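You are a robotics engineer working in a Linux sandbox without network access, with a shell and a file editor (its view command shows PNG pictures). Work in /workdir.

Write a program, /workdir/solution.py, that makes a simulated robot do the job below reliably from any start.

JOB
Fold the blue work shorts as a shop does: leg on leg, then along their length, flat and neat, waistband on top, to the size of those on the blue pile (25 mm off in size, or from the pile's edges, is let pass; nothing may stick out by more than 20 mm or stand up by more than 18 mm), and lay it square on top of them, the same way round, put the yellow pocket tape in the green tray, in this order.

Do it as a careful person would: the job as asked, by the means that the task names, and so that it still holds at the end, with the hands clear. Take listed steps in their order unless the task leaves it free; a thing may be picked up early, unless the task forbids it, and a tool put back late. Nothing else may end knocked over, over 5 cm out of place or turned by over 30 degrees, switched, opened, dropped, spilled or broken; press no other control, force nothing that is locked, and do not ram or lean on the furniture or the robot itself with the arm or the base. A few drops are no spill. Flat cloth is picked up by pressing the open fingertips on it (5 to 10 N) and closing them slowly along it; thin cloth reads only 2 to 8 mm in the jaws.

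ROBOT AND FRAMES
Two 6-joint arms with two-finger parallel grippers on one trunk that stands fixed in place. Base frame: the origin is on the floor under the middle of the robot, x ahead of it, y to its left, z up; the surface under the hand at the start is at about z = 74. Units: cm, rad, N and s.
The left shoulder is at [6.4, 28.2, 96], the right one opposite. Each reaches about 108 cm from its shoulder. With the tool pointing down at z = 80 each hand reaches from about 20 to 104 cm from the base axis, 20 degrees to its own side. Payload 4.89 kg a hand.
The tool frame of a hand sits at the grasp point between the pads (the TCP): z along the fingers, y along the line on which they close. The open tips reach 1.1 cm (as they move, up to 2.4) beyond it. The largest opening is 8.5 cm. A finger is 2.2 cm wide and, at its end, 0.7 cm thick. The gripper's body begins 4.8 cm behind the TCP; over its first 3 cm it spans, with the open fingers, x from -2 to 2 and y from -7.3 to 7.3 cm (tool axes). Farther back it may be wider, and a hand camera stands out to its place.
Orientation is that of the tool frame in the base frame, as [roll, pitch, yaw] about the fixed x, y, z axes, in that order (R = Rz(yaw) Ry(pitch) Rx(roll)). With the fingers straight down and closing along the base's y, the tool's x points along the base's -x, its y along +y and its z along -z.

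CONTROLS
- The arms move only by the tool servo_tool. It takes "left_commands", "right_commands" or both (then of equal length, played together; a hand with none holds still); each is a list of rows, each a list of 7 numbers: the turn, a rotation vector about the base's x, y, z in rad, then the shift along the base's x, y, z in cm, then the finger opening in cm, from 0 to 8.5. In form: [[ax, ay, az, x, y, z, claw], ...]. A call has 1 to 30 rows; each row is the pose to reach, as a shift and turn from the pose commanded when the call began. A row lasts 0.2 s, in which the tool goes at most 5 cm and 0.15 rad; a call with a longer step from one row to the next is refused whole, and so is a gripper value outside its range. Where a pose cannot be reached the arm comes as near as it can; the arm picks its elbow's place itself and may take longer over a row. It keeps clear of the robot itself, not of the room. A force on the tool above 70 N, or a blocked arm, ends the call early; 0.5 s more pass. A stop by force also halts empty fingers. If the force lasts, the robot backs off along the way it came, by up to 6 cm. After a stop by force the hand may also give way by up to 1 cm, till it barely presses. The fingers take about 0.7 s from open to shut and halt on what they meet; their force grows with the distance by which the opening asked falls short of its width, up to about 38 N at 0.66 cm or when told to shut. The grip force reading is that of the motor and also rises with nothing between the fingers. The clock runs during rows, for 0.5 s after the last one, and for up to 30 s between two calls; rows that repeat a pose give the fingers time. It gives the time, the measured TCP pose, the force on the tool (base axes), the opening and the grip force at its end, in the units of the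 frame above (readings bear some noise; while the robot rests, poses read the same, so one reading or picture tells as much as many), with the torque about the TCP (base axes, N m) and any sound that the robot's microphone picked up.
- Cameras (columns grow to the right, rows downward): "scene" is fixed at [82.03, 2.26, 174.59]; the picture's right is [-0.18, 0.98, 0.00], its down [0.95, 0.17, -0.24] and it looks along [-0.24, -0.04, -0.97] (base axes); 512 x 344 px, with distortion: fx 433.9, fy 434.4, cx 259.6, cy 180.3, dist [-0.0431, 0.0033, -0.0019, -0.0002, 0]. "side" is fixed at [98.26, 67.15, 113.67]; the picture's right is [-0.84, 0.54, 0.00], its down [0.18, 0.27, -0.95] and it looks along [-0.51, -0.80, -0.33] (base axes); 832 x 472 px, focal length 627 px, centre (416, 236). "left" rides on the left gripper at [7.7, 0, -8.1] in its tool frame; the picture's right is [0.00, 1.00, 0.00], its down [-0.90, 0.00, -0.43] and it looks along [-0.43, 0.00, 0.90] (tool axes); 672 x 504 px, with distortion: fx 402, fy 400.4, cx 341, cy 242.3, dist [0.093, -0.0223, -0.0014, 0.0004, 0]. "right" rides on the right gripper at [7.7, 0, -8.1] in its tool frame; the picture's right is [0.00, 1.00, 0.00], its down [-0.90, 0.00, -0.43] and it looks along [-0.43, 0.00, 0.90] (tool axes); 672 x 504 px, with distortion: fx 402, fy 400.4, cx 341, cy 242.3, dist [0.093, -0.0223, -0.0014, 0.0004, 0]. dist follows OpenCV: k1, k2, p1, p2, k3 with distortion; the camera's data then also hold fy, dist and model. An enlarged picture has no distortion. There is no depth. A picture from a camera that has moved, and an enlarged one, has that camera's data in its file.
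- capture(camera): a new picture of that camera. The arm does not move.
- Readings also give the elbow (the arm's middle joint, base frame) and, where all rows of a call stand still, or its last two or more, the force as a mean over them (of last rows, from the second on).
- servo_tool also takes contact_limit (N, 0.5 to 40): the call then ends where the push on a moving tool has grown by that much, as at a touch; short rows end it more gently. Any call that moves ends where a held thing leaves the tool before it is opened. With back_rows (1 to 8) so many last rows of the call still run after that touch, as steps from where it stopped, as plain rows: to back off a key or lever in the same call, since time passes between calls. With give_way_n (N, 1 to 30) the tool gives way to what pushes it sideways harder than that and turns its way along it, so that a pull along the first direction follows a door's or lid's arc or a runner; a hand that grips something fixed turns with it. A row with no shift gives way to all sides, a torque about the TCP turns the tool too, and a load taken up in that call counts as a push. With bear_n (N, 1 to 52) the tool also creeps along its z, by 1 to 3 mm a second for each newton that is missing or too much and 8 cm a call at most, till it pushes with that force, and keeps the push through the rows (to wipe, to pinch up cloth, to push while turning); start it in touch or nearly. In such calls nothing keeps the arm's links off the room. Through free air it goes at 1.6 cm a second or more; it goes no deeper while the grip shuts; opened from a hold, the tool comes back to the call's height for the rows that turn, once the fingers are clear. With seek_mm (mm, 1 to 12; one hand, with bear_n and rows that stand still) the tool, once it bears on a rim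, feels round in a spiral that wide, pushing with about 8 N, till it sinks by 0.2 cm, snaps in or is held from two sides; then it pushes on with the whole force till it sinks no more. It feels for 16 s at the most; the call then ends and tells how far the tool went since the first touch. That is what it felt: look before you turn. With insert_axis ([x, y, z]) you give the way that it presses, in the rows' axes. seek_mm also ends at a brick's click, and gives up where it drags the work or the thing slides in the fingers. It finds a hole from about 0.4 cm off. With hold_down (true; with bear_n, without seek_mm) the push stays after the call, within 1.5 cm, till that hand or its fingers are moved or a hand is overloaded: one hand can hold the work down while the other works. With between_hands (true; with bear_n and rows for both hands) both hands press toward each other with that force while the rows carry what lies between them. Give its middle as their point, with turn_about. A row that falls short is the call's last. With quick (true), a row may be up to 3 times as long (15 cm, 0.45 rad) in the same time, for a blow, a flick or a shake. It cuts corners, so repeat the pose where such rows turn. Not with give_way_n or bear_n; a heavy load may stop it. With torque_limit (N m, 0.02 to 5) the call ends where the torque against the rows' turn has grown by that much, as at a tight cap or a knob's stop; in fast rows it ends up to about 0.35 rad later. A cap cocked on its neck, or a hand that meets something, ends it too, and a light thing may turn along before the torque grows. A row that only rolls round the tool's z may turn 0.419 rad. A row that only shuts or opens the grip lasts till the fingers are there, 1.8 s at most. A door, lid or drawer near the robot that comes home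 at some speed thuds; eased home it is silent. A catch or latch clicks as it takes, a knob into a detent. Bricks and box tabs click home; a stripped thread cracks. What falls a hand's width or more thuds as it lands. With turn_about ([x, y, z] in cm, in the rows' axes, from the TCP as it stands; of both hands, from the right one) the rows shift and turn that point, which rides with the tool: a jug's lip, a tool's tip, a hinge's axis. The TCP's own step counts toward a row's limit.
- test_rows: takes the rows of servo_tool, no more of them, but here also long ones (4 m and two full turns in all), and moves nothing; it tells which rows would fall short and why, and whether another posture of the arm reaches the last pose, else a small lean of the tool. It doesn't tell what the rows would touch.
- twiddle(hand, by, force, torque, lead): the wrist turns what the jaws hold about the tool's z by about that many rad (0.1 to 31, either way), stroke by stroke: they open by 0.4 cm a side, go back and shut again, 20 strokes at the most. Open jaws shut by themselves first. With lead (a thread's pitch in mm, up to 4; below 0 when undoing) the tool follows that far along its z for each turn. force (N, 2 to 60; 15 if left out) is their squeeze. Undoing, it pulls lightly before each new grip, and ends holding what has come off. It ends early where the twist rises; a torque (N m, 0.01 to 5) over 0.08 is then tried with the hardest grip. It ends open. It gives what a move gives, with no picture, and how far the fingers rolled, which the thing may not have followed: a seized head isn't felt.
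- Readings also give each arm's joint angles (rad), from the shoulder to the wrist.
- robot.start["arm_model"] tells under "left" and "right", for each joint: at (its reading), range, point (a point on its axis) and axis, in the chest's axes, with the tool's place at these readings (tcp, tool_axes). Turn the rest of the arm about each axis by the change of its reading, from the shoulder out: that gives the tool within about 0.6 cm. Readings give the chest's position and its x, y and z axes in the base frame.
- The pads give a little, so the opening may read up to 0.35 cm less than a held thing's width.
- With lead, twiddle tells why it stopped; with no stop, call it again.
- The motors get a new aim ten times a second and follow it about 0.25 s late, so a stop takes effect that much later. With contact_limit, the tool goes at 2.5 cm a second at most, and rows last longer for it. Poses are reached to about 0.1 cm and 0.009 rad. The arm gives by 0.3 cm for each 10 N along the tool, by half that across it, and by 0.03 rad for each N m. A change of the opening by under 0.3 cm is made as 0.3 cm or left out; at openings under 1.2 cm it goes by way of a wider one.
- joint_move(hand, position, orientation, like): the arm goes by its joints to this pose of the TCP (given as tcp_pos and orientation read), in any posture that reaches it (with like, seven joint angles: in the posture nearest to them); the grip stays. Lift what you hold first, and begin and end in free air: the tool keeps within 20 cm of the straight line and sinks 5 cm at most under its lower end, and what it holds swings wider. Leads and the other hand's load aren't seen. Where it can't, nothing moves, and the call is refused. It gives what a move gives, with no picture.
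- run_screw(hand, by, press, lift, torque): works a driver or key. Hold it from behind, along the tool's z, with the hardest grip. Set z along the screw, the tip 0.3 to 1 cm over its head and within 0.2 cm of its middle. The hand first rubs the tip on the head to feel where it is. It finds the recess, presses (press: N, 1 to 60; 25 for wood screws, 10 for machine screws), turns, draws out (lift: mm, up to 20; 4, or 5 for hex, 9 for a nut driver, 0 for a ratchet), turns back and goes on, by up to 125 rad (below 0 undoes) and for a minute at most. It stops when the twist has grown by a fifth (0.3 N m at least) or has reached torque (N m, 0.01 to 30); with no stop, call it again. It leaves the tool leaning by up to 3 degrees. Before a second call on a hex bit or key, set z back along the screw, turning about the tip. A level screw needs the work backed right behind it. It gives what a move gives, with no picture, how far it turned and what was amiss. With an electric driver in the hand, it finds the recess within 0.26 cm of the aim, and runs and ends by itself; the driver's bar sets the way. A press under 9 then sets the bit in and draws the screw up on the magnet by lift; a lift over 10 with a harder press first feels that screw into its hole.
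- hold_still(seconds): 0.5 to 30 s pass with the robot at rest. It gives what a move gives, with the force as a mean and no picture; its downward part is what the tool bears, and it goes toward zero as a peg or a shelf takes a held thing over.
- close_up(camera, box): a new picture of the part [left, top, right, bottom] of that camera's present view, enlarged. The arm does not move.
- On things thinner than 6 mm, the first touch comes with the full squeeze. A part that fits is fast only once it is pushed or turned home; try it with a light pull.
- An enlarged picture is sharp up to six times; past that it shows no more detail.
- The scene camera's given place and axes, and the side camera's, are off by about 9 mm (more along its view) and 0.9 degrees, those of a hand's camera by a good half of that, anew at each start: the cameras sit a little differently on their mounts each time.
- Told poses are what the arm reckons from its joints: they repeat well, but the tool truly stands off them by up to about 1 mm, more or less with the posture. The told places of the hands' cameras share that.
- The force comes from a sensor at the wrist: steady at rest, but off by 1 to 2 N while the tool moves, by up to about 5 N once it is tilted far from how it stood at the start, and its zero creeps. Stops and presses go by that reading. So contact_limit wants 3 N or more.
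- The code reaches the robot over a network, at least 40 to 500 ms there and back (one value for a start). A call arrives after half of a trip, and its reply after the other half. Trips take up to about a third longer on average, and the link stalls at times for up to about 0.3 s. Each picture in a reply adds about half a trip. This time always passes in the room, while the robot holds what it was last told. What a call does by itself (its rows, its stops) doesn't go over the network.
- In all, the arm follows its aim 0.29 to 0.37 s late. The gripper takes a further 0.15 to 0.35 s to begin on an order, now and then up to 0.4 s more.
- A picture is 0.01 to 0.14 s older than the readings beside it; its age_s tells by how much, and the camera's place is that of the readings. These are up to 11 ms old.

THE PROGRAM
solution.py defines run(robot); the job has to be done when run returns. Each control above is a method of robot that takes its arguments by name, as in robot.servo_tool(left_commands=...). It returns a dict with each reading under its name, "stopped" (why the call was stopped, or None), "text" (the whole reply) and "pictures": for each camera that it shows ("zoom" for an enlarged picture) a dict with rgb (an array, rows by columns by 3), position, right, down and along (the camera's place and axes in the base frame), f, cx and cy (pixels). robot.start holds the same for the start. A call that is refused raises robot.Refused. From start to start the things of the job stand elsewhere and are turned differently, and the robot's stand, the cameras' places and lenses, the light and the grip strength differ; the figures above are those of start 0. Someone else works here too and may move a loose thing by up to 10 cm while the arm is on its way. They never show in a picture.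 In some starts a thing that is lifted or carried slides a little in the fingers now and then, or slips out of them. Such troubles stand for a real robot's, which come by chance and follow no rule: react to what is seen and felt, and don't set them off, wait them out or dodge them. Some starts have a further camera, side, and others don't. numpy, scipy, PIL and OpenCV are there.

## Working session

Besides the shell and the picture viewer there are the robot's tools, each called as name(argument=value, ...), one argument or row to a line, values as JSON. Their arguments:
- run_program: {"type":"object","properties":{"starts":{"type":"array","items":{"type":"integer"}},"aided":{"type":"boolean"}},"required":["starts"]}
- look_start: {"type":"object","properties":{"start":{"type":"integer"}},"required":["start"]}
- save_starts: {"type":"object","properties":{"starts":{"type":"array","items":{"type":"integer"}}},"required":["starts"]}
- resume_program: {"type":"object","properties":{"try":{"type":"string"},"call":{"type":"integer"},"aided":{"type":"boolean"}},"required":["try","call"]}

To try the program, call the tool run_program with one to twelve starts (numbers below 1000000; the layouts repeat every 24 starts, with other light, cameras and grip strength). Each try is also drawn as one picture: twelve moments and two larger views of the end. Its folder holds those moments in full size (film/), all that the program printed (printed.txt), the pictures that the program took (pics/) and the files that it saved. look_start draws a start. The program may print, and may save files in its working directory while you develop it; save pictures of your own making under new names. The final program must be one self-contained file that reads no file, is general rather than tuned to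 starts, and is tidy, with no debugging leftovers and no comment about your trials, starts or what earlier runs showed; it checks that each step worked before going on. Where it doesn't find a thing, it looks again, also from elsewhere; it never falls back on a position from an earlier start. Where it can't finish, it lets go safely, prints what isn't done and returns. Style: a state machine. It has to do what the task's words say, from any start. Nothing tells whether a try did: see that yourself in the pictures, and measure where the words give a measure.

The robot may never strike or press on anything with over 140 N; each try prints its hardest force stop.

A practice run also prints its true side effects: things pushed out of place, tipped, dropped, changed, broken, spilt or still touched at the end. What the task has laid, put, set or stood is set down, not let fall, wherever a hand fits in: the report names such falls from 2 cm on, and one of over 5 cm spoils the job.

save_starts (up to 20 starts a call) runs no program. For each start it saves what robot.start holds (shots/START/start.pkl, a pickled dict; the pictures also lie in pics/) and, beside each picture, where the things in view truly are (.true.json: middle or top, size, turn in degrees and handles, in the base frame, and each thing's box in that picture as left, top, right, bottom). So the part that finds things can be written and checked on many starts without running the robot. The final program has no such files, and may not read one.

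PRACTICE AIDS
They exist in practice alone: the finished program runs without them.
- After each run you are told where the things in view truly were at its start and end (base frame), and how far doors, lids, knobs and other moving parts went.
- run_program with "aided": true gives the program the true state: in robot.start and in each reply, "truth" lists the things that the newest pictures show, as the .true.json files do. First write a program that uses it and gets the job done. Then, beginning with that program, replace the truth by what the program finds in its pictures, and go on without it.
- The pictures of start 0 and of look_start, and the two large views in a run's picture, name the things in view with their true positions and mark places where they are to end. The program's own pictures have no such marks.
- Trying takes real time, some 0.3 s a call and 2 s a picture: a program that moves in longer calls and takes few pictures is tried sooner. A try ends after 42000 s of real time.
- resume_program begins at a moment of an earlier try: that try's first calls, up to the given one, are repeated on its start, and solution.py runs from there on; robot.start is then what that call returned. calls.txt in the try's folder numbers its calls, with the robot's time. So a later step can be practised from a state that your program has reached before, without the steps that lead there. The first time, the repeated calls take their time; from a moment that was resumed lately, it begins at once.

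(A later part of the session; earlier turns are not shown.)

View /tmp/a.png

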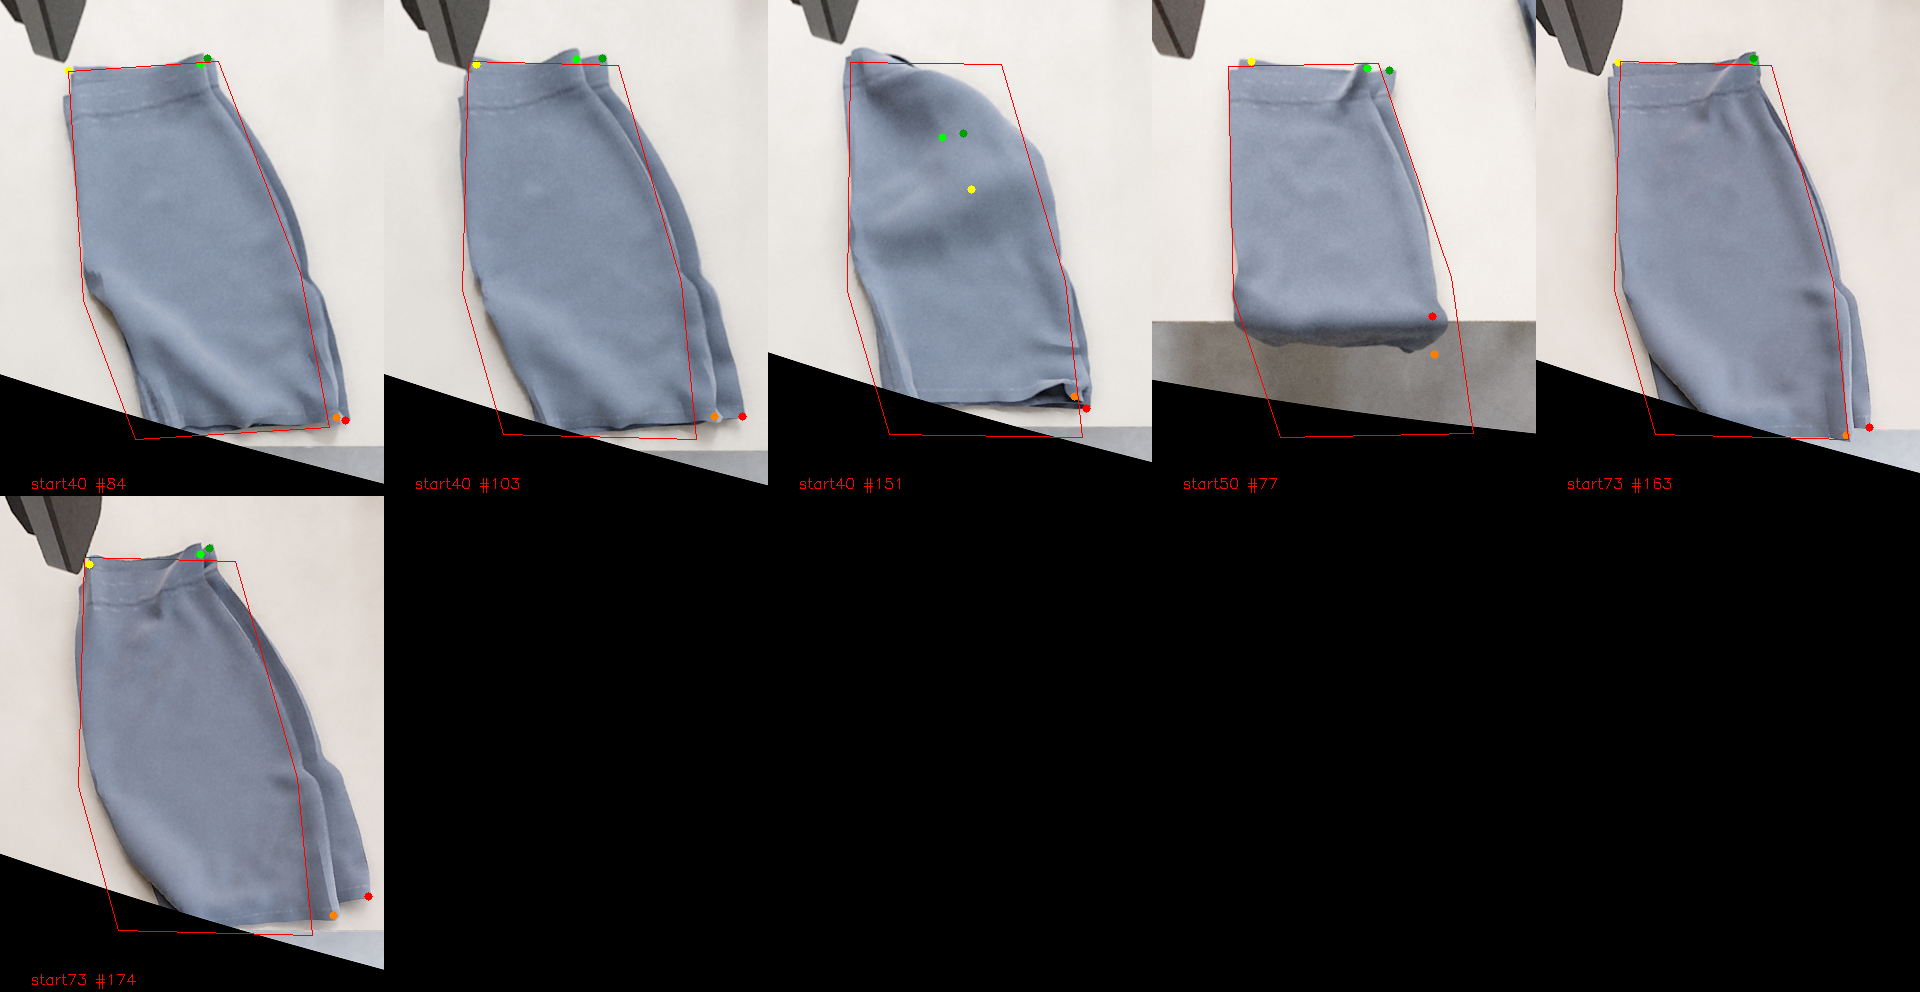

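```bash
cd /workdir/dev; wc -l core.py job.py dbg.py e14.py; cat job.py
```

```text
  713 core.py
  897 job.py
   84 dbg.py
   29 e14.py
 1723 total


# ---------------------------------------------------------------- the table

class Scene:
    """What is known of the table and of the things on it, and where there is room."""

    def __init__(self, arm):
        self.arm = arm
        self.table = self.pile = self.tray = self.tape = None

    def take_stock(self, pics):
        """Tells whether the pictures show all the things."""
        self.pile = find_pile(pics, self.table)
        self.tray = first(find_tray(pic, self.table) for pic in pics[::-1])
        self.tape = first(find_tape(pic, self.table) for pic in pics[::-1])
        return all((self.pile, self.tray, self.tape))

    def pile_mask(self):
        return Grid.fill(self.pile.place(PILE_OUTLINE))

    def tray_mask(self):
        return Grid.fill(self.tray.place(TRAY_OUTLINE))

    def shorts(self, pics):
        views = [TopView(pic, TABLE_Z + 0.7, self.table.mask) for pic in pics]
        inside = self.table.clearance(Grid.XY)
        cloth = Grid.morph(cloth_in(views) & (inside > 0.5) & ~Grid.morph(self.pile_mask(), cv2.MORPH_DILATE, 2.0), cv2.MORPH_CLOSE, 0.5)
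        parts = Grid.blobs(np.where(inside < 2.5, Grid.morph(cloth, cv2.MORPH_OPEN, 1.25), Grid.morph(cloth, cv2.MORPH_OPEN, 0.5)), 100.0)
        return Shorts(views, parts[0]) if parts else None

    def loose_mask(self):
        return self.tray_mask() | (np.linalg.norm(Grid.XY - self.tape.origin, axis=2) < 3.5)

    def from_things(self, xy):
        """How far a point lies from the pile, the tray and the tape."""
        return float(Grid.outside(self.pile_mask() | self.loose_mask())(xy))

    def room_to_pinch(self, xy):
        return self.table.clearance(xy) > 2.0 and self.from_things(xy) > 4.5

    def tape_is_parked(self):
        return (self.tray.origin - self.tape.origin) @ self.table.across > 0.0

    def parking_place(self, shorts, hand):
        """Free table within reach of that hand and of the right one, as far to the pile's side as can be."""
        places = Grid.XY[::2, ::2].reshape(-1, 2)
        free = (self.table.clearance(places) > 6.0) & (Grid.outside(self.pile_mask() | self.tray_mask())(places) > 7.0)
        free &= shorts.outside(places) > 8.0
        for arm in (self.arm[hand], self.arm["right"]):
            free &= np.abs(np.linalg.norm(places - arm.base[:2], axis=1) - 60.0) < 29.0
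        return places[free][np.argmin(places[free] @ (self.table.across + 0.5 * self.table.inward))] if free.any() else None

    def tape_yaw(self, liked):
        """The heading nearest to the liked one at which the open fingers stay clear of the tray and the pile."""
        outside, xy = Grid.outside(self.pile_mask() | self.tray_mask()), self.tape.origin
        yaws = [liked] if outside(xy) < 0.0 else liked + np.array([0.0, 30.0, -30.0, 60.0, -60.0, 90.0])
        return max(yaws, key=lambda yaw: min(*outside(xy + np.outer((-4.7, 4.7), left_of(direction(yaw)))), 3.0))

    def best_frame(self, yaws, lies, sweeps, reaches, liking, overhang=-2.0):
        """The frame in which cloth lies on free table, sweeps over no thing and is within the hands' reach."""
        origins = Grid.XY[::8, ::8].reshape(-1, 2)
        origins = origins[(self.table.clearance(origins) > -overhang) & (origins[:, 0] < 106.0)]
        pile, loose = Grid.morph(self.pile_mask(), cv2.MORPH_DILATE, 2.5), Grid.morph(self.loose_mask(), cv2.MORPH_DILATE, 7.0)
        off_table, fragile = self.table.clearance(Grid.XY) < 1.0, np.where(loose, 2.0, 0.1 * pile)
        best = (np.inf,)
        for yaw in yaws:
            frame = Frame((0.0, 0.0), yaw)
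            cost = liking(origins, yaw) + 400.0 * Grid.read(fragile, origins[:, None] + frame.place(sweeps)).mean(1)
            for points, weight in lies:
                places = origins[:, None] + frame.place(points)
                cost += weight * Grid.read(off_table, places).mean(1) + 3.0 * max(weight, 40.0) * Grid.read(pile | loose, places).mean(1)
            for hand, point, limit, weight in reaches:
                over = np.linalg.norm(origins + frame.place(point) - self.arm[hand].base[:2], axis=1) - limit
                cost += weight * (np.maximum(over, 0.0) + 0.08 * np.maximum(over + 10.0, 0.0))
            best = min(best, (cost.min(), yaw, *origins[np.argmin(cost)]))
        return Frame(best[2:], best[1])

    def place_to_spread(self, even=False, by_hems=False):
        """At the middle of the edge that the hands hold, with the cloth ahead of it.

        Shorts that hang evenly are laid with their seam within reach; only when held by the hems may they overhang for that.
        """
        shape = patch((0.0, 44.0), (-1.0, 1.0), 9)
        shape[:, 1] *= np.interp(shape[:, 0], (0.0, 16.0, 44.0), (29.0, 28.0, 19.0))
        shape[:, 1] -= 0.0 if even else np.interp(shape[:, 0], (0.0, 16.0, 44.0), (0.0, 5.0, 3.0))
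        held = shape[:, 0] < 6.0
        reaches = [(h, (0.0, -27.0 * SIDE[h]), 95.0, 3.0) for h in HANDS]
        far_hand = "left" if self.table.yaw > -20.0 else "right"
        reaches += [(OTHER[far_hand], (19.0, 0.0), 92.0, 4.0), (far_hand, (43.0, 0.0), 96.0, 4.0)] if even else []

        def liking(origins, yaw):
            hanging = np.maximum(2.0 - self.table.clearance(origins), 0.0)
            return 0.2 * abs(yaw - self.table.yaw) + 0.05 * np.abs(origins[:, 1]) + 0.3 * np.maximum(44.0 - origins[:, 0], 0.0) + 0.6 * hanging

        return self.best_frame(self.table.yaw + np.arange(-15.0, 31.0, 5.0), [(shape[~held], 150.0), (shape[held], 16.0 if by_hems else 150.0)],
                               shape, reaches, liking, 6.0 if by_hems else -2.0)

    def place_to_double(self, waist_hand, droop):
        """At the waist's end of the fold, with the waist's hand on its own side of the other."""
        shape, side, trailing = along_outline(HALF_SHORTS, 3.0), SIDE[waist_hand], direction(90.0 + droop)
        hem = shape[:, 0] < -36.0

        def liking(origins, yaw):
            setting_out = origins + Frame((0.0, 0.0), yaw).place((-26.0, 2.0) + 50.0 * trailing)
            cramped = np.maximum(80.0 - origins[:, 0], 0.0) + 4.0 * np.maximum(origins[:, 1] - 0.45 * origins[:, 0], 0.0)
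            return 0.4 * abs(side * yaw - 5.0) + 0.15 * cramped + 1.5 * np.maximum(37.0 - setting_out[:, 0], 0.0)

        return self.best_frame(side * np.arange(0.0, 56.0, 5.0), [(patch((-32.0, -22.0), (0.0, 29.0), 6), 300.0), (shape[~hem], 100.0), (shape[hem], 35.0)],
                               np.vstack([shape + trail * trailing for trail in (0.0, 10.0, 20.0)]),
                               [(waist_hand, (0.0, 0.0), 100.0, 3.0), (OTHER[waist_hand], (-24.0, 2.0), 97.0, 3.0), ("right", (-27.0, 25.0), 94.0, 3.0)], liking)


# ---------------------------------------------------------------- handling

Pinch = namedtuple("Pinch", "cost yaw pose")


class Hands:
    """The handling steps that the job is made of."""

    CLEAR_Z = TABLE_Z + 14.0
    NEAREST = 34.0
    LEAST_GAP = -3.0

    def __init__(self, body):
        self.body, self.arm = body, body.arm
        self.twist = {h: -90.0 for h in HANDS}
        self.misses = 0

    @staticmethod
    def aside(hand):
        return Pose(np.array([44.0, 46.0 * SIDE[hand], 116.0]), DOWN, WIDE)

    def above(self, hand, pose, height):
        """The pose raised, and drawn in or out as far as the reach asks."""
        pos = pose.pos + height * UP
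        to_base = (self.arm[hand].base - pos)[:2]
        step = at(unit(to_base) * np.sign(np.linalg.norm(to_base) - 55.0), 0.0)
        for _ in range(12):
            if not self.arm[hand].reaches(pos, pose.rot):
                pos = pos + step
        return pose._replace(pos=pos)

    def travel(self, goals, move=None):
        """Free hands go to the goals clear of the table; an idle hand makes way."""
        move = move or self.body.move()
        for idle in set(HANDS) - set(goals) - set(self.holding()):
            if self.body.gap({**goals, idle: move.end(idle)}) < 8.0:
                goals = {**goals, idle: self.aside(idle)}
        ends = {h: move.end(h) for h in HANDS}
        apart = np.array([0.0, 7.0 if self.body.gap(ends) < 2.0 else 0.0, 0.0])
        low = {h: self.above(h, ends[h]._replace(pos=ends[h].pos + SIDE[h] * apart), self.CLEAR_Z - ends[h].pos[2])
               for h in goals if ends[h].pos[2] < self.CLEAR_Z - 2.0}
        if low:
            move.to(low, step=6.0)
        wound = {h: Pose(None, turn(move.end(h).rot[:, 2], -self.arm[h].roll(move.end(h))) @ move.end(h).rot) for h, goal in goals.items()
                 if abs(self.arm[h].roll(goal) - self.arm[h].roll(move.end(h))) > 140.0}
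        return (move.to(wound, step=12.0) if wound else move).to(goals, step=10.0)

    def look(self, goals):
        self.travel(goals).wait(goals, 1).run()
        return [self.body.capture(hand) for hand in goals]

    def look_at(self, places, distance):
        """Pictures of a place for each hand, taken together where the arms leave each other room."""
        goals = {h: self.body.viewpoint(h, xy, distance) for h, xy in places.items()}
        if len(goals) == 2 and self.body.gap(goals) < 0.0:
            return [self.look({h: goal})[0] for h, goal in goals.items()]
        return self.look(goals)

    def look_over(self, centre, distance):
        return self.look({h: self.body.viewpoint(h, centre + (0.0, 15.0 * SIDE[h]), distance, 0.0) for h in HANDS})

    # -- the tape

    def tape_pose(self, hand, xy, yaw, z):
        """Fingers round the tape, closing across the heading yaw."""
        arm, pos = self.arm[hand], at(xy, z)
        yaw = arm.azimuth(pos) + wrap(yaw - arm.azimuth(pos), 180.0)
        rots = (tool(yaw, tilt, arm.azimuth(pos)) for tilt in sorted(range(-20, 31, 5), key=abs))
        return first(Pose(pos, rot) for rot in rots if arm.reaches(pos, rot) and arm.reaches(at(xy, TAPE_GRIP_Z - 1.0), rot))

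    def take_tape(self, hand, xy, yaw):
        pose = self.tape_pose(hand, xy, yaw, TAPE_GRIP_Z)
        if not pose:
            raise Trouble("the tape is out of reach")
        move = self.travel({hand: self.above(hand, pose, 9.0)._replace(grip=WIDE), OTHER[hand]: self.aside(OTHER[hand])})
        move.to({hand: self.above(hand, pose, 4.5)}, step=3.0).run()
        self.body.move().to({hand: pose}, step=1.0).run(contact_limit=8.0)
        self.body.move().to({hand: Pose(grip=3.8)}).run()
        self.check_tape(hand)

    def has_tape(self, hand):
        return self.body.aim[hand].grip == 3.8 and self.body.opening(hand) > 4.3

    def check_tape(self, hand):
        if not self.has_tape(hand):
            raise Trouble("the tape is not in the fingers")

    def carry_tape(self, hand, corners_of_way, yaw, things):
        """Carries the tape just over the table, rising only over the things in its way, given as (mask, height)."""
        way = [self.body.pos(hand)[:2], *corners_of_way]
        route = np.vstack([line_between(p, q, 4.0)[1:] for p, q in zip(way, way[1:])])
        heights = np.max([np.clip(10.0 - Grid.outside(mask)(np.vstack([way[:1], route])), 1.4, height) for mask, height in things], axis=0)
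        move = self.body.move().shift([hand], heights[0] * UP, step=3.0)
        for xy, height in zip(route, heights[1:]):
            pose = self.tape_pose(hand, xy, yaw, TAPE_GRIP_Z + height)
            if not pose:
                raise Trouble("the tape's way is out of reach")
            move.to({hand: pose}, step=6.0)
        return move

    def set_tape_down(self, hand):
        """Lowers the tape till it touches, then opens."""
        for _ in range(3):
            self.body.move().to({hand: Pose(at(self.body.pos(hand), TAPE_GRIP_Z - 0.1))}, step=0.6).play(contact_limit=4.0)
            if self.body.pos(hand)[2] < TAPE_GRIP_Z + 0.6:
                break
        self.body.move().shift([hand], 0.1 * UP, grip=self.body.opening(hand) + 1.4).wait([hand], 3).shift([hand], 6.0 * UP, step=3.0).run()

    # -- pinching cloth

    def pinch_options(self, hand, xy, yaw, slack=0, height=0.0, opening=4.5, leans=(0,)):
        """Open fingertips on the cloth at xy, closing across the heading yaw or nearly so."""
        arm, options = self.arm[hand], []
        azimuth, reach = arm.azimuth(xy), finger_reach(opening)
        for change, least in product(range(-slack, slack + 1, 15), leans):
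            turned = azimuth + wrap(yaw + change - azimuth, 180.0)
            for tilt in range(least, 46, 5):
                sin, cos = np.sin(np.radians(tilt)), np.cos(np.radians(tilt))
                pose = Pose(at(xy - (reach - 1.0) * sin * direction(turned), TABLE_Z + height + 0.6 + reach * cos + 0.9 * abs(sin)),
                            tool(turned, tilt), opening)
                if arm.reaches(pose.pos, pose.rot):
                    options.append(Pinch(abs(tilt) + 0.4 * abs(change), turned, pose))
                    break
        return sorted(options, key=lambda option: option.cost)

    def pinch_pair(self, places, **manner):
        """The most upright pinches at two places and headings that leave room between the arms, with their cost."""
        options = [self.pinch_options(h, *places[h], **manner)[:7] for h in HANDS]
        rated = [(self.body.gap({"left": left.pose, "right": right.pose}), left, right) for left, right in product(*options)]
        return min(((left.cost + right.cost + 8.0 * max(-gap, 0.0), {"left": left, "right": right})
                    for gap, left, right in rated if gap > self.LEAST_GAP), key=lambda r: r[0], default=(np.inf, None))

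    def note_twist(self, pinches):
        """Notes how the pinching hands stand to the line between both hands."""
        left, right = (pinches[h].pose.tip if h in pinches else self.tips()[h] for h in HANDS)
        self.twist.update({h: pinch.yaw - heading(left - right) for h, pinch in pinches.items()})

    def pinch(self, pinches, ease=0.0, rows=6):
        """Pinches the cloth up; if a hand misses, the pinching hands let go again."""
        poses = {h: pinch.pose for h, pinch in pinches.items()}
        self.note_twist(pinches)
        self.misses += 1
        move = self.travel({h: self.above(h, pose, 11.0) for h, pose in poses.items()})
        move.to({h: self.above(h, pose, 2.5) for h, pose in poses.items()}, step=4.3).to(poses, rows=2).run()
        self.body.move().wait(poses, 3).wait(poses, rows, grip=0.0).wait(poses, 4).run(bear_n=7.0)
        middle = np.mean([pose.pos for pose in poses.values()], axis=0)
        self.body.move().to({h: self.above(h, pose._replace(pos=pose.pos + ease * unit(middle - pose.pos), grip=0.0), 4.0)
                             for h, pose in poses.items()}, step=2.0).run()
        if not set(poses) <= set(self.holding()):
            self.let_go(self.body.move().to({h: Pose(pose.pos + 0.5 * UP) for h, pose in poses.items()}), poses)
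            raise Trouble("a pinch missed the cloth")
        self.misses = 0

    def holding(self):
        return [h for h in HANDS if self.body.aim[h].grip == 0.0 and self.body.opening(h) > 0.09]
< truncated lines 275-659 >
...2.0 * slack < widths.min() and widths.max() < 4.5 + 2.0 * slack):
            return State.LEG_ON_LEG
        return State.REGRIP

    def next_try(self, options):
        """The best option, or after pinches that missed one of the next best."""
        return options[self.hands.misses % len(options)]

    def pinch(self, pinches, **manner):
        self.hands.pinch(pinches, **manner)
        self.lay = self.handle = None

    def lift_heap(self):
        """One hand lifts the shorts by the handle that an earlier step found, or else by a corner at their near side."""
        mask, inward = self.shorts.mask, self.scene.table.inward
        places = [(tip + 3.0 * way, way) for tip, way, angle in sorted(corners(mask, 5.0), key=lambda c: c[2] + 3.0 * c[0] @ inward)]
        places.append((Grid.XY.reshape(-1, 2)[np.argmax(Grid.depth(mask))], inward))
        if self.handle is not None:
            way = inward_at(mask, self.handle)
            places[:0] = [(self.handle + inset * way, way) for inset in (2.0, 4.0, 6.0)]
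        self.tail = self.LONG_TAIL if self.shorts.area > 900.0 else self.SHORT_TAIL
        options = [{hand: pinch} for xy, way in places if self.scene.room_to_pinch(xy) for hand in HANDS if hand == "left" or xy[1] < -20.0
                   for pinch in self.hands.pinch_options(hand, xy, heading(way), 45)[:1]]
        if not options:
            return State.UNSTACK
        self.pinch(self.next_try(options))
        return State.TAKE_TAIL

    def take_tail(self):
        """The holding hand trails the shorts across the table, and the other pinches a corner of their far end.

        The hand sinks slowly while the end touches down, so that the end does not tuck under.
        """
        hands, table, holder = self.hands, self.scene.table, first(self.hands.holding())
        if not holder:
            return State.INSPECT
        taker, side, frame = OTHER[holder], SIDE[holder], self.scene.place_to_spread()
        frame = frame.moved((0.0, side * max(dist(frame.place((16.0, 0.0)), self.body.arm[taker].base[:2]) - 88.0, 0.0)))
        self.where, self.by_hems, self.regrips = frame.place((16.0, 0.0)), False, 0
        farthest = first(across for across in np.arange(4.0 - 0.73 * self.tail, -33.0) if table.clearance(frame.place((16.0, across * side))) > 2.0) or -33.0

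        def hold(across, height):
            return hands.held_near(holder, frame.place((16.0, across * side)), height, frame.yaw)

        for across, height in ((farthest, 0.48 * self.tail), (-22.0, 13.0)):
            tip = hands.tips()[holder]
            clear = max(tip[2] - TABLE_Z, 33.6 if self.scene.from_things(tip[:2]) > 12.0 else 58.0)
            move = hands.travel({taker: hands.aside(taker)}) if hands.tips()[taker][1] * side > -35.0 else self.body.move()
            move.to(hands.held_near(holder, tip[:2], clear, frame.yaw), step=6.0).to(hold(22.0, min(self.tail + 10.0, 72.0)), step=6.0)
            move.to(hold(22.0, self.tail + 3.5), rows=3).to(hold(-5.0, self.tail - 5.0), step=7.5)
            move.to(hold(across + 7.0, height + 2.0), step=6.0).to(hold(across, height))
            hands.travel({taker: self.body.viewpoint(taker, frame.place((14.0, 4.0 * side)), 48.0)}, move).wait([taker], 1).run()
            hands.check_holds([holder])
            pinch = self.tail_pinch(taker, frame)
            if pinch and hands.misses < 4:
                hands.pinch({taker: pinch})
                hands.twist = {holder: -90.0, taker: pinch.yaw - frame.yaw - 90.0}
                return State.SPREAD
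        move = hands.travel({taker: hands.aside(taker)}).to(hold(-8.0, 40.0), step=6.0)
        hands.let_go(move.to(hold(-8.0, 2.0)), [holder])
        return State.INSPECT

    def tail_pinch(self, hand, frame):
        """A pinch at the near corner of the end that trails on the table, the farther inside the more have missed."""
        tail = self.scene.shorts([self.body.capture(hand)])
        if not tail:
            return None
        line = Grid.outline(tail.mask)
        end = line[np.argmax(frame.local(line) @ (-0.93, -0.37 * SIDE[hand]))]
        way = inward_at(tail.mask, end)
        places = filter(self.scene.room_to_pinch, (end + inset * way for inset in np.arange(2.5 + self.hands.misses, 9.0)))
        return first(pinch for xy in places for pinch in self.hands.pinch_options(hand, xy, heading(way), 45))

    def corner_pinches(self, tips, most_inset):
        """Pinches for both hands as near to two corners as room and reach allow, or None."""
        def place(hand, tip):
            way = inward_at(self.shorts.mask, tip)
            spots = filter(self.scene.room_to_pinch, (tip + inset * way for inset in np.arange(3.0 + self.hands.misses % 3, most_inset + 0.1)))
            return first((xy, heading(way)) for xy in spots if self.hands.pinch_options(hand, xy, heading(way), 45))

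        options = []
        for order in (tips, tips[::-1]):
            places, askew = {h: place(h, tip) for h, tip in zip(HANDS, order)}, abs(wrap(heading(order[0] - order[1]) - 90.0))
            if all(places.values()) and askew < 100.0:
                cost, pinches = self.hands.pinch_pair(places, slack=45)
                options.append((cost + askew, pinches))
        return min(options, key=lambda option: option[0], default=(0.0, None))[1]

    def regrip(self):
        """Takes the two corners that are most likely the outer ends of the hems."""
        shorts, (frame, ends), (_, crotch) = self.shorts, self.lay, self.seam
        outermost = [shorts.farthest(-SIDE[h] * frame.b) for h in HANDS]
        apex = shorts.farthest(frame.a)
        pairs = [[apex, corner] for corner in sorted(outermost, key=lambda corner: -dist(corner, apex))]
        self.by_hems = dist(*ends) > WAIST + 3.0 and shorts.notch(*ends) > 2.3
        if dist(*ends) < WAIST + 3.0:
            pairs.insert(0, shorts.two_corners(frame, 0.8))
        elif self.by_hems:
            pairs.insert(0, outermost)
        pinches = first(self.corner_pinches(pair, 10.0) for pair in pairs if dist(*pair) > 25.0)
        if not pinches or self.regrips >= 2:
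            self.handle = max(outermost, key=lambda corner: dist(corner, crotch)) if self.by_hems else apex
            return State.LIFT_HEAP
        self.pinch(pinches, ease=1.0)
        self.regrips, self.tail = self.regrips + 1, self.LONG_TAIL
        return State.SPREAD

    def spread(self):
        """Both hands open the shorts to their natural width, shake them out and draw them back onto the table."""
        hands, frame = self.hands, self.scene.place_to_spread(self.tail == self.LONG_TAIL, self.by_hems)
        (back, height), self.where = self.SHAKE_OUT[0], frame.place((19.0, 0.0))
        reach = first(ahead for ahead in np.arange(46.0, 20.0, -1.0) if hands.abreast(frame, ahead + 3.0, self.HEM_SPAN, height)) or 20.0
        hands.carry(hands.abreast(frame, reach + back, min(hands.span(), self.HEM_SPAN - 4.0), height, 25.0), 10.0, 8.0).run()
        span = hands.tighten(self.HEM_SPAN + 1.5) - 1.5
        stages = [(reach + ahead, level, 25.0) for ahead, level in self.SHAKE_OUT[1:]]
        stages += [*np.linspace(stages[-1], (3.0, 3.1, 0.0), 8)[1:], (1.5, 2.0, 0.0), (0.0, 1.2, 0.0)]
        hands.follow(self.body.move(), list(filter(None, (hands.abreast(frame, ahead, span, level, roll) for ahead, level, roll in stages))), 14.5).run()
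        hands.check_holds()
        overhang = max(1.0 - self.scene.table.clearance(frame.origin), 0.0)
        self.lay = Lay(frame, [tip[:2] + overhang * frame.a for tip in hands.tips().values()])
        hands.let_go(self.body.move(), HANDS, 4.0)
        return State.INSPECT

    # -- folding

    def leg_on_leg(self):
        """Lifted by both ends of the centre seam, the shorts hang leg on leg."""
        hands, (seam, notch) = self.hands, self.seam
        top, crotch = seam.place([(-1.7, self.SEAM_SHIFT), (3.2 - dist(seam.origin, notch), self.SEAM_SHIFT)])
        yaw, span = heading(top - crotch), dist(top, crotch) + 0.3
        options = [(*hands.pinch_pair({h: (top, yaw + skew), OTHER[h]: (crotch, yaw - skew)}, leans=self.LEANS), h, skew) for h in HANDS for skew in (0.0, -15.0, 15.0)]
        for _, pinches, waist_hand, _ in sorted((o for o in options if o[1]), key=lambda o: o[0] - 20.0 * SIDE[o[2]] + 2.0 * abs(o[3])):
            frame = self.scene.place_to_double(waist_hand, self.DROOP)
            ends = {waist_hand: at(frame.place((-3.2, 2.0)), TABLE_Z + 1.5), OTHER[waist_hand]: at(frame.place((-3.2 - span, 2.0)), TABLE_Z + 1.5)}
            hands.note_twist(pinches)
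            path = hands.longest_drape(ends, frame.yaw + 90.0 - self.DROOP, 33.5, 50.0, 45.0 * SIDE[waist_hand])
            if path:
                self.pinch(pinches, rows=10)
                self.doubled, self.where, self.drape, self.waist_hand = frame, frame.place((-23.0, 14.0)), path, waist_hand
                return State.LAY_DOUBLED
        return State.REGRIP

    def lay_doubled(self):
        """The shorts rise waist first, so that their legs fall free, and are then drawn out on their side."""
        hands = self.hands
        if hands.tips()[self.waist_hand][2] < TABLE_Z + 12.0:
            hands.upend(self.waist_hand, self.UPENDED).wait(HANDS, 3).run()
            hands.check_holds()
        hands.carry(self.drape[0], 8.0, 6.0).wait(HANDS, 3).run()
        hands.check_holds()
        hands.follow(self.body.move(), self.drape[1:]).run()
        hands.check_holds()
        hands.let_go(self.body.move(), HANDS, 2.6)
        return State.CHECK_LEGS

    def check_legs(self):
        scene = self.scene
        pics = self.hands.look_at({"left": self.where, "right": scene.pile.place(PILE_SIZE / 2)}, 54.0)
        scene.pile = find_pile(pics[1:], scene.table) or find_pile(pics, scene.table) or scene.pile
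        self.shorts = scene.shorts(pics[:1])
        if not self.shorts:
            return State.INSPECT
        self.doubled = self.shorts.doubled(self.doubled)
        shape = self.doubled.place(HALF_SHORTS)
        lacking, (beyond, where) = self.shorts.lacks(shape, scene.table), self.shorts.beyond(shape)
        if max(lacking, beyond) < 3.4 + 0.4 * self.visits[State.LAY_DOUBLED]:
            return State.FOLD
        self.handle = where if beyond > 2.5 else None
        return State.INSPECT

    def fold(self):
        """Lifted by both ends of the line across them, the doubled shorts hang folded along their length."""
        frame = self.doubled
        width = 10.0 + self.shorts.edge(frame.place((-self.FOLD_AT, 10.0)), frame.b, 25.0)
        _, pinches = self.hands.pinch_pair({h: (frame.place((-self.FOLD_AT, b)), frame.yaw + 90.0) for h, b in zip(HANDS, (self.INSET, width - self.INSET))},
                                           height=0.3, opening=6.0, leans=self.LEANS)
        if not pinches:
            return State.INSPECT
        self.pinch(pinches, rows=10)
        self.pile_edge, self.swings = far_edge(self.body.capture("scene"), self.scene.pile, self.scene.table), 0
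        return State.FLING

    def over_pile(self, ahead, height, span, roll=0.0, lead=0.0):
        """Both hands hold the fold that far over the pile, the right one ahead by lead."""
        pile = self.scene.pile
        places = (ahead, self.INSET + 0.4), (ahead + lead, self.INSET + 0.4 + np.sqrt(span ** 2 - lead ** 2))
        tips = {h: at(pile.place(ab), PILE_TOP + height) for h, ab in zip(HANDS, places)}
        return first(self.hands.pair(tips, share * roll) for share in (1.0, 0.7, 0.4, 0.0))

    def swing(self, reach, span):
        """Poses that swing the hanging shorts back and then out, and bring the hands down that far over the pile."""
        starts = list(filter(None, (self.over_pile(2.5, 19.0, span, roll, 2.0) for roll in (30.0, 15.0, 0.0))))
        shifts = np.array([at((reach - 2.5 + ahead) * self.scene.pile.a, height - 19.0) for ahead, height in self.SWINGS[self.swings % len(self.SWINGS)]])
        paths = [first(self.body.arm[h].leaning_path(start[h].tip + shifts, start[h].rot, 0.8) for start in starts) for h in HANDS]
        return [dict(zip(HANDS, poses)) for poses in zip(*paths)] if all(paths) else None

    def fling(self):
        """A short swing lays the waistband beyond the pile; a first pull back shows whether it lies stretched out."""
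        hands, span, pile, table = self.hands, self.hands.span(), self.scene.pile, self.scene.table
        reach = first(ahead for ahead in np.arange(20.0, 5.0, -1.0) if (ahead <= 16.0 or table.clearance(pile.place((ahead + 19.0, 0.0))) > 0.0)
                      and self.swing(ahead, span))
        if not reach:
            raise Trouble("the pile is out of reach")
        swing, pause = self.swing(reach, span), min(reach - 3.0, 9.0)
        self.where = pile.place((13.0, -15.0))
        self.swings += 1
        hands.carry(swing[0], 30.0, 5.0).wait(HANDS, 5).run()
        hands.check_holds()
        hands.follow(self.body.move(), swing[1:], 14.9).run()
        drawn = [self.over_pile(mix(reach - 2.0, pause, s), mix(7.5, 3.5, s), span, mix(30.0, 42.0, s), mix(2.0, 0.7, s)) for s in np.linspace(0.0, 1.0, 4)]
        hands.follow(self.body.move(), list(filter(None, drawn)), 5.0).run()
        hands.check_holds()
        gains = far_edge(self.body.capture("scene"), pile, table) - self.pile_edge
        tucked_under = np.sum(gains < min(3.3, reach - 9.0)) > 2
        return State.FLING if tucked_under and self.swings < 2 * len(self.SWINGS) else State.STACK

    def stack(self):
        """Draws the shorts back till they lie square on the pile."""
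        hands, span = self.hands, self.hands.span()
        hands.follow(self.body.move(), [self.over_pile(4.0, 2.6, span, 47.0), self.over_pile(2.5, 2.3, span, 50.0), self.over_pile(2.5, 1.3, span, 50.0)], 3.0).run()
        hands.check_holds()
        hands.let_go(self.body.move(), HANDS, 2.6)
        return State.CHECK_STACK

    def check_stack(self):
        scene = self.scene
        view = self.body.viewpoint("right", scene.pile.place(PILE_SIZE / 2), 47.0 + 3.0 * (self.visits[State.CHECK_STACK] % 3))
        self.hands.travel({"left": self.hands.aside("left"), "right": view}).wait(HANDS, 1).run()
        fault = stack_fault(self.body.capture("right"), scene.pile, scene.table)
        if fault:
            print("CHECK_STACK:", fault)
            return State.UNSTACK if self.visits[State.STACK] < self.MOST_STACKINGS else State.STOW_TAPE
        self.undone.pop(0)
        return State.STOW_TAPE

    def unstack(self):
        """Takes badly laid shorts off the pile again."""
        pile = self.scene.pile
        self.pinch(self.next_try([{"right": pinch} for ab in ((24.0, 3.0), (12.0, 12.0), (5.0, 5.0), (5.0, 20.0), (15.0, 24.0))
                                  for pinch in self.hands.pinch_options("right", pile.place(ab), pile.yaw, 45, PILE_TOP - TABLE_Z + 0.6)[:1]]))
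        return State.TAKE_TAIL


def run(robot):
    Job(robot).run()
```

```bash
cd /workdir/dev; cat e14.py dbg.py mk.sh all.sh
```

```text
class Dev(Logged):
    CAP = 230.0
    MOST_STACKINGS = 1
    SLOPES = {3: 55.0, 16: 55.0}
    def __init__(s, robot):
        super().__init__(robot); s.UPENDED = s.SLOPES.get(s.layout, s.UPENDED); old = s.hands.check_holds; s.n = 0
        def check(hands=HANDS):
            if s.spy.tag == 'LAY_DOUBLED' and s.hands.tips()['left'][2] > 90: s.snap('side', 'scene', 'left', 'right')
            old(hands)
        s.hands.check_holds = check
    def low(s, eye, target):
        old = s.spy.tag; s.spy.tag = 'low'
        try:
            goal = gaze(eye, target)
            hand = first(h for h in HANDS if s.body.arm[h].reaches(goal.pos, goal.rot))
            if hand: s.hands.look({hand: goal})
        except Trouble as e: log('no low view', e)
        s.snap('side'); s.spy.tag = old
    def step(s, state):
        if state in (State.FOLD, State.FLING, State.STACK, State.LAY_DOUBLED, State.CHECK_LEGS, State.LEG_ON_LEG): s.CAP += 14
        nxt = super().step(state)
        if state is State.INSPECT and nxt is State.REGRIP and s.visits[State.SPREAD] >= 3 and s.by_hems and s.shorts.widths(s.seam[0]).min() > -6 and abs(dist(s.seam[0].origin, s.seam[1]) - 28.4) < 2.5: nxt = State.LEG_ON_LEG; log('forced')
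        if state in (State.FLING, State.STACK): log('on pile', s.own(s.scene.pile)); print(state.name, s.swings, nxt.name, s.own(s.scene.pile)[:120])
        if state is State.CHECK_LEGS: print('doubled', nxt.name, s.own(s.doubled)[:120])
        if state is State.CHECK_STACK:
            log('truth', s.spy.truth); P = s.scene.pile
            s.low(at(P.place((-2.0, -36.0)), TABLE_Z + 16.0), at(P.place((12.0, 10.0)), PILE_TOP))
        return nxt
def run(robot): Dev(robot).run()


import time, pickle, traceback
np.set_printoptions(precision=1, suppress=True, linewidth=220, legacy='1.25')
T0 = time.time()
LOG = open('log.txt', 'w')
def log(*a): print(*a, file=LOG, flush=True)
def r1(v): return np.round(np.array(v, float), 1).tolist()
HEAPS = {0: (87.1, 3.3), 1: (76.9, -0.4), 2: (91.5, 17.5), 3: (76.5, -0.6), 4: (77.9, 15.9), 5: (88.6, 5.3), 6: (46.7, 5.7), 7: (84.2, 0.5), 8: (84.7, -3.9), 9: (77.6, -0.5), 10: (81.2, -0.4), 11: (58.1, 1.4), 12: (78.3, 5.8), 13: (81.3, 4.2), 14: (90.3, 14.0), 15: (74.2, 2.3), 16: (74.3, 0.9), 17: (79.1, 6.2), 18: (75.4, 16.9), 19: (75.6, 7.8), 20: (86.5, 16.5), 21: (60.2, 0.4), 22: (84.6, 5.6), 23: (89.9, -2.8)}
class Spy:
    """dev only: logs every call"""
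    def __init__(s, robot):
        s.r = robot; s.start = {'arm_model': {h: {'point': [[6.0, 42.0 * SIDE[h], 0.0]]} for h in HANDS}, 'chest position': [0, 0, 96.0], **robot.start}; s.Refused = robot.Refused; s.n = 0; s.last = robot.start; s.truth = robot.start.get('truth'); s.tag = ''; s.known = None; s.body = None
    def shorts(s):
        for t in s.truth or []:
            if 'own_corners' in t: s.known = t
        return s.known
    def __getattr__(s, name):
        def call(**kw):
            r = getattr(s.r, name)(**kw); s.n += 1
            s.truth = r.get('truth', s.truth)
            if name == 'capture':
                p = dict(r['pictures'][kw['camera']]); l = s.last
                p['state'] = {k: v for k, v in l.items() if k.startswith(('left_', 'right_'))}; p['truth'] = s.truth; p['camera'] = kw['camera']; p['tag'] = s.tag
                p['mounting'] = s.body.mounting.get(kw['camera'], np.zeros(6))
                p['rgb'] = cv2.imencode('.png', p['rgb'], [cv2.IMWRITE_PNG_COMPRESSION, 1])[1]
                pickle.dump(p, open('cap%03d.pkl' % s.n, 'wb'))
                log('  #%d capture %s %s' % (s.n, kw['camera'], s.tag))
            elif 'left_tcp_pos' in r:
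                s.last = r
                n = len(kw.get('left_commands', kw.get('right_commands', [])))
                log('  #%d rows %d wall %.0f t %.1f' % (s.n, n, time.time() - T0, r['time']), (r['stopped'] or '')[:110],
                    *['%s %s F%s o%.2f' % (h[0].upper(), np.array(r[h + '_tcp_pos']), np.array(r[h + '_wrist_force']), r[h + '_opening']) for h in HANDS if h + '_commands' in kw])
                for line in r['text'].split('\n'):
                    if any(w in line for w in ('out of reach', 'short by', 'sound', 'heard', 'slip', 'left the')): log('     !', line[:220])
                t = s.shorts()
                if t: log('       own', t['own_corners'], 'neck', t['neck'], 'top', t['top_z'], 'open', t['lies_open'])
            return r
        return call
def gaze(eye, target):
    sight = unit(target - eye); y = unit(np.cross(UP, sight)); z = turn(y, 15.5) @ sight
    rot = np.column_stack([np.cross(y, z), y, z]); return Pose(eye - rot @ Body.CAMERA, rot, WIDE)
class Logged(Job):
    CAP = 270.0
    def __init__(s, robot):
        s.spy = Spy(robot); super().__init__(s.spy); s.spy.body = s.body; t = s.spy.shorts()
        s.layout = robot.layout if type(robot).__name__ == 'Mock' else t and min(HEAPS, key=lambda n: dist(HEAPS[n], t['centre'][:2]))
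        s.trail = []
    def tag(s, t): s.spy.tag = t; log('==', t)
    def snap(s, *cams):
        for c in cams:
            try: s.body.capture(c)
            except s.spy.Refused: pass
    def own(s, frame):
        t = s.spy.shorts()
        if not t: return ''
        f = lambda q: r1([*frame.local(q[:2]), q[2]])
        return 'C %s W %s %s H %s %s top %s box %s' % (f(t['neck']), *[f(t['own_corners'][k]) for k in (2, 3, 0, 1)], t['top_z'], [f(q)[:2] for q in t.get('corners', [])])
    def step(s, state):
        s.tag(state.name); s.trail.append(state.name)
        if s.spy.last['time'] > s.CAP and state not in (State.CHECK_STACK, State.STOW_TAPE, State.CHECK_TAPE): print('time cap'); return State.GIVE_UP
        try: nxt = super().step(state)
        except (Trouble, s.spy.Refused) as e: log('TROUBLE', repr(e)[:300]); s.tag('trouble'); s.snap('scene', 'side'); raise
        sc = s.scene
        if state is State.CALIBRATE:
            log('mount', {h: np.round(m, 2).tolist() for h, m in s.body.mounting.items()}, 'pile', sc.pile.origin, sc.pile.yaw, 'tray', sc.tray.origin, sc.tray.yaw, 'tape', sc.tape.origin, 'table', sc.table.middle, sc.table.yaw, sc.table.half)
            log([t for t in s.spy.truth or [] if 'own_corners' not in t])
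        if state is State.INSPECT and s.shorts: log('area', s.shorts.area, 'seam', s.seam and (s.seam[0].origin, s.seam[0].yaw, s.seam[1], dist(s.seam[0].origin, s.seam[1]), r1(s.shorts.widths(s.seam[0])), 'band', s.shorts.band(s.seam[0])), 'lay', s.lay and (s.lay.frame.origin, s.lay.frame.yaw, s.lay.ends, s.shorts.notch(*s.lay.ends)))
        if state in (State.LAY_DOUBLED, State.CHECK_LEGS) and s.doubled: log('doubled', s.doubled.origin, s.doubled.yaw, s.own(s.doubled), 'twist', s.hands.twist)
        if state is State.CHECK_LEGS and s.shorts:
            shape = s.doubled.place(HALF_SHORTS); log('lacks', s.shorts.lacks(shape, sc.table), 'beyond', s.shorts.beyond(shape), 'pile', sc.pile.origin, sc.pile.yaw); s.snap('side')
        return nxt
    def run(s):
        try: super().run()
        except Exception: log(traceback.format_exc()); print(traceback.format_exc()[-700:]); s.snap('scene', 'side', 'left', 'right')
        print(' '.join(s.trail), 't %.0f' % s.spy.last['time'])
def restore(s, mount, pile, tray, tape, table):
    s.body.mounting.update({h: np.array(m) for h, m in mount.items()}); sc = s.scene
    sc.pile, sc.tray, sc.tape = Frame(*pile), Frame(*tray), Frame(tape, 0.0)
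    t = sc.table = Table.__new__(Table); t.middle, t.yaw, t.half = np.array(table[0]), table[1], np.array(table[2])
    t.inward = direction(t.yaw); t.across = left_of(t.inward); t.mask = t.clearance(Grid.XY) > 0.0
    for h in HANDS:
        if s.body.opening(h) > 1.6: s.body.aim[h] = s.body.aim[h]._replace(grip=min(s.body.opening(h), WIDE))
R36 = ({'left': [0.17, -0.08, -0.0, 0.07, 0.23, -0.05], 'right': [-0.17, 0.27, 0.29, 0.32, 0.29, 0.09]}, ([73.3, -18.2], -17.3), ([55.4, -35.9], 90.0), [52.9, -21.4], ([78.4, -6.4], 0.0, [30.8, 54.8]))
cd /workdir/dev; cat core.py job.py dbg.py $1 > ../solution.py
cd /workdir/dev; sh mk.sh ${3:-e14.py}
(python3 ideal.py $1 > /tmp/m1.txt 2>&1 &  python3 ideal.py $2 > /tmp/m2.txt 2>&1; wait); cat /tmp/m1.txt /tmp/m2.txt | grep -v '^STACK [0-9]\|^FLING [0-9]\|^doubled' | uniq -c | sed 's/^ *1 //; s/SURVEY CALIBRATE[ PARK_TAPE]* INSPECT LIFT_HEAP TAKE_TAIL SPREAD INSPECT/../; s/LEG_ON_LEG LAY_DOUBLED CHECK_LEGS FOLD FLING STACK CHECK_STACK STOW_TAPE CHECK_TAPE/OK/' | cut -c1-520
```

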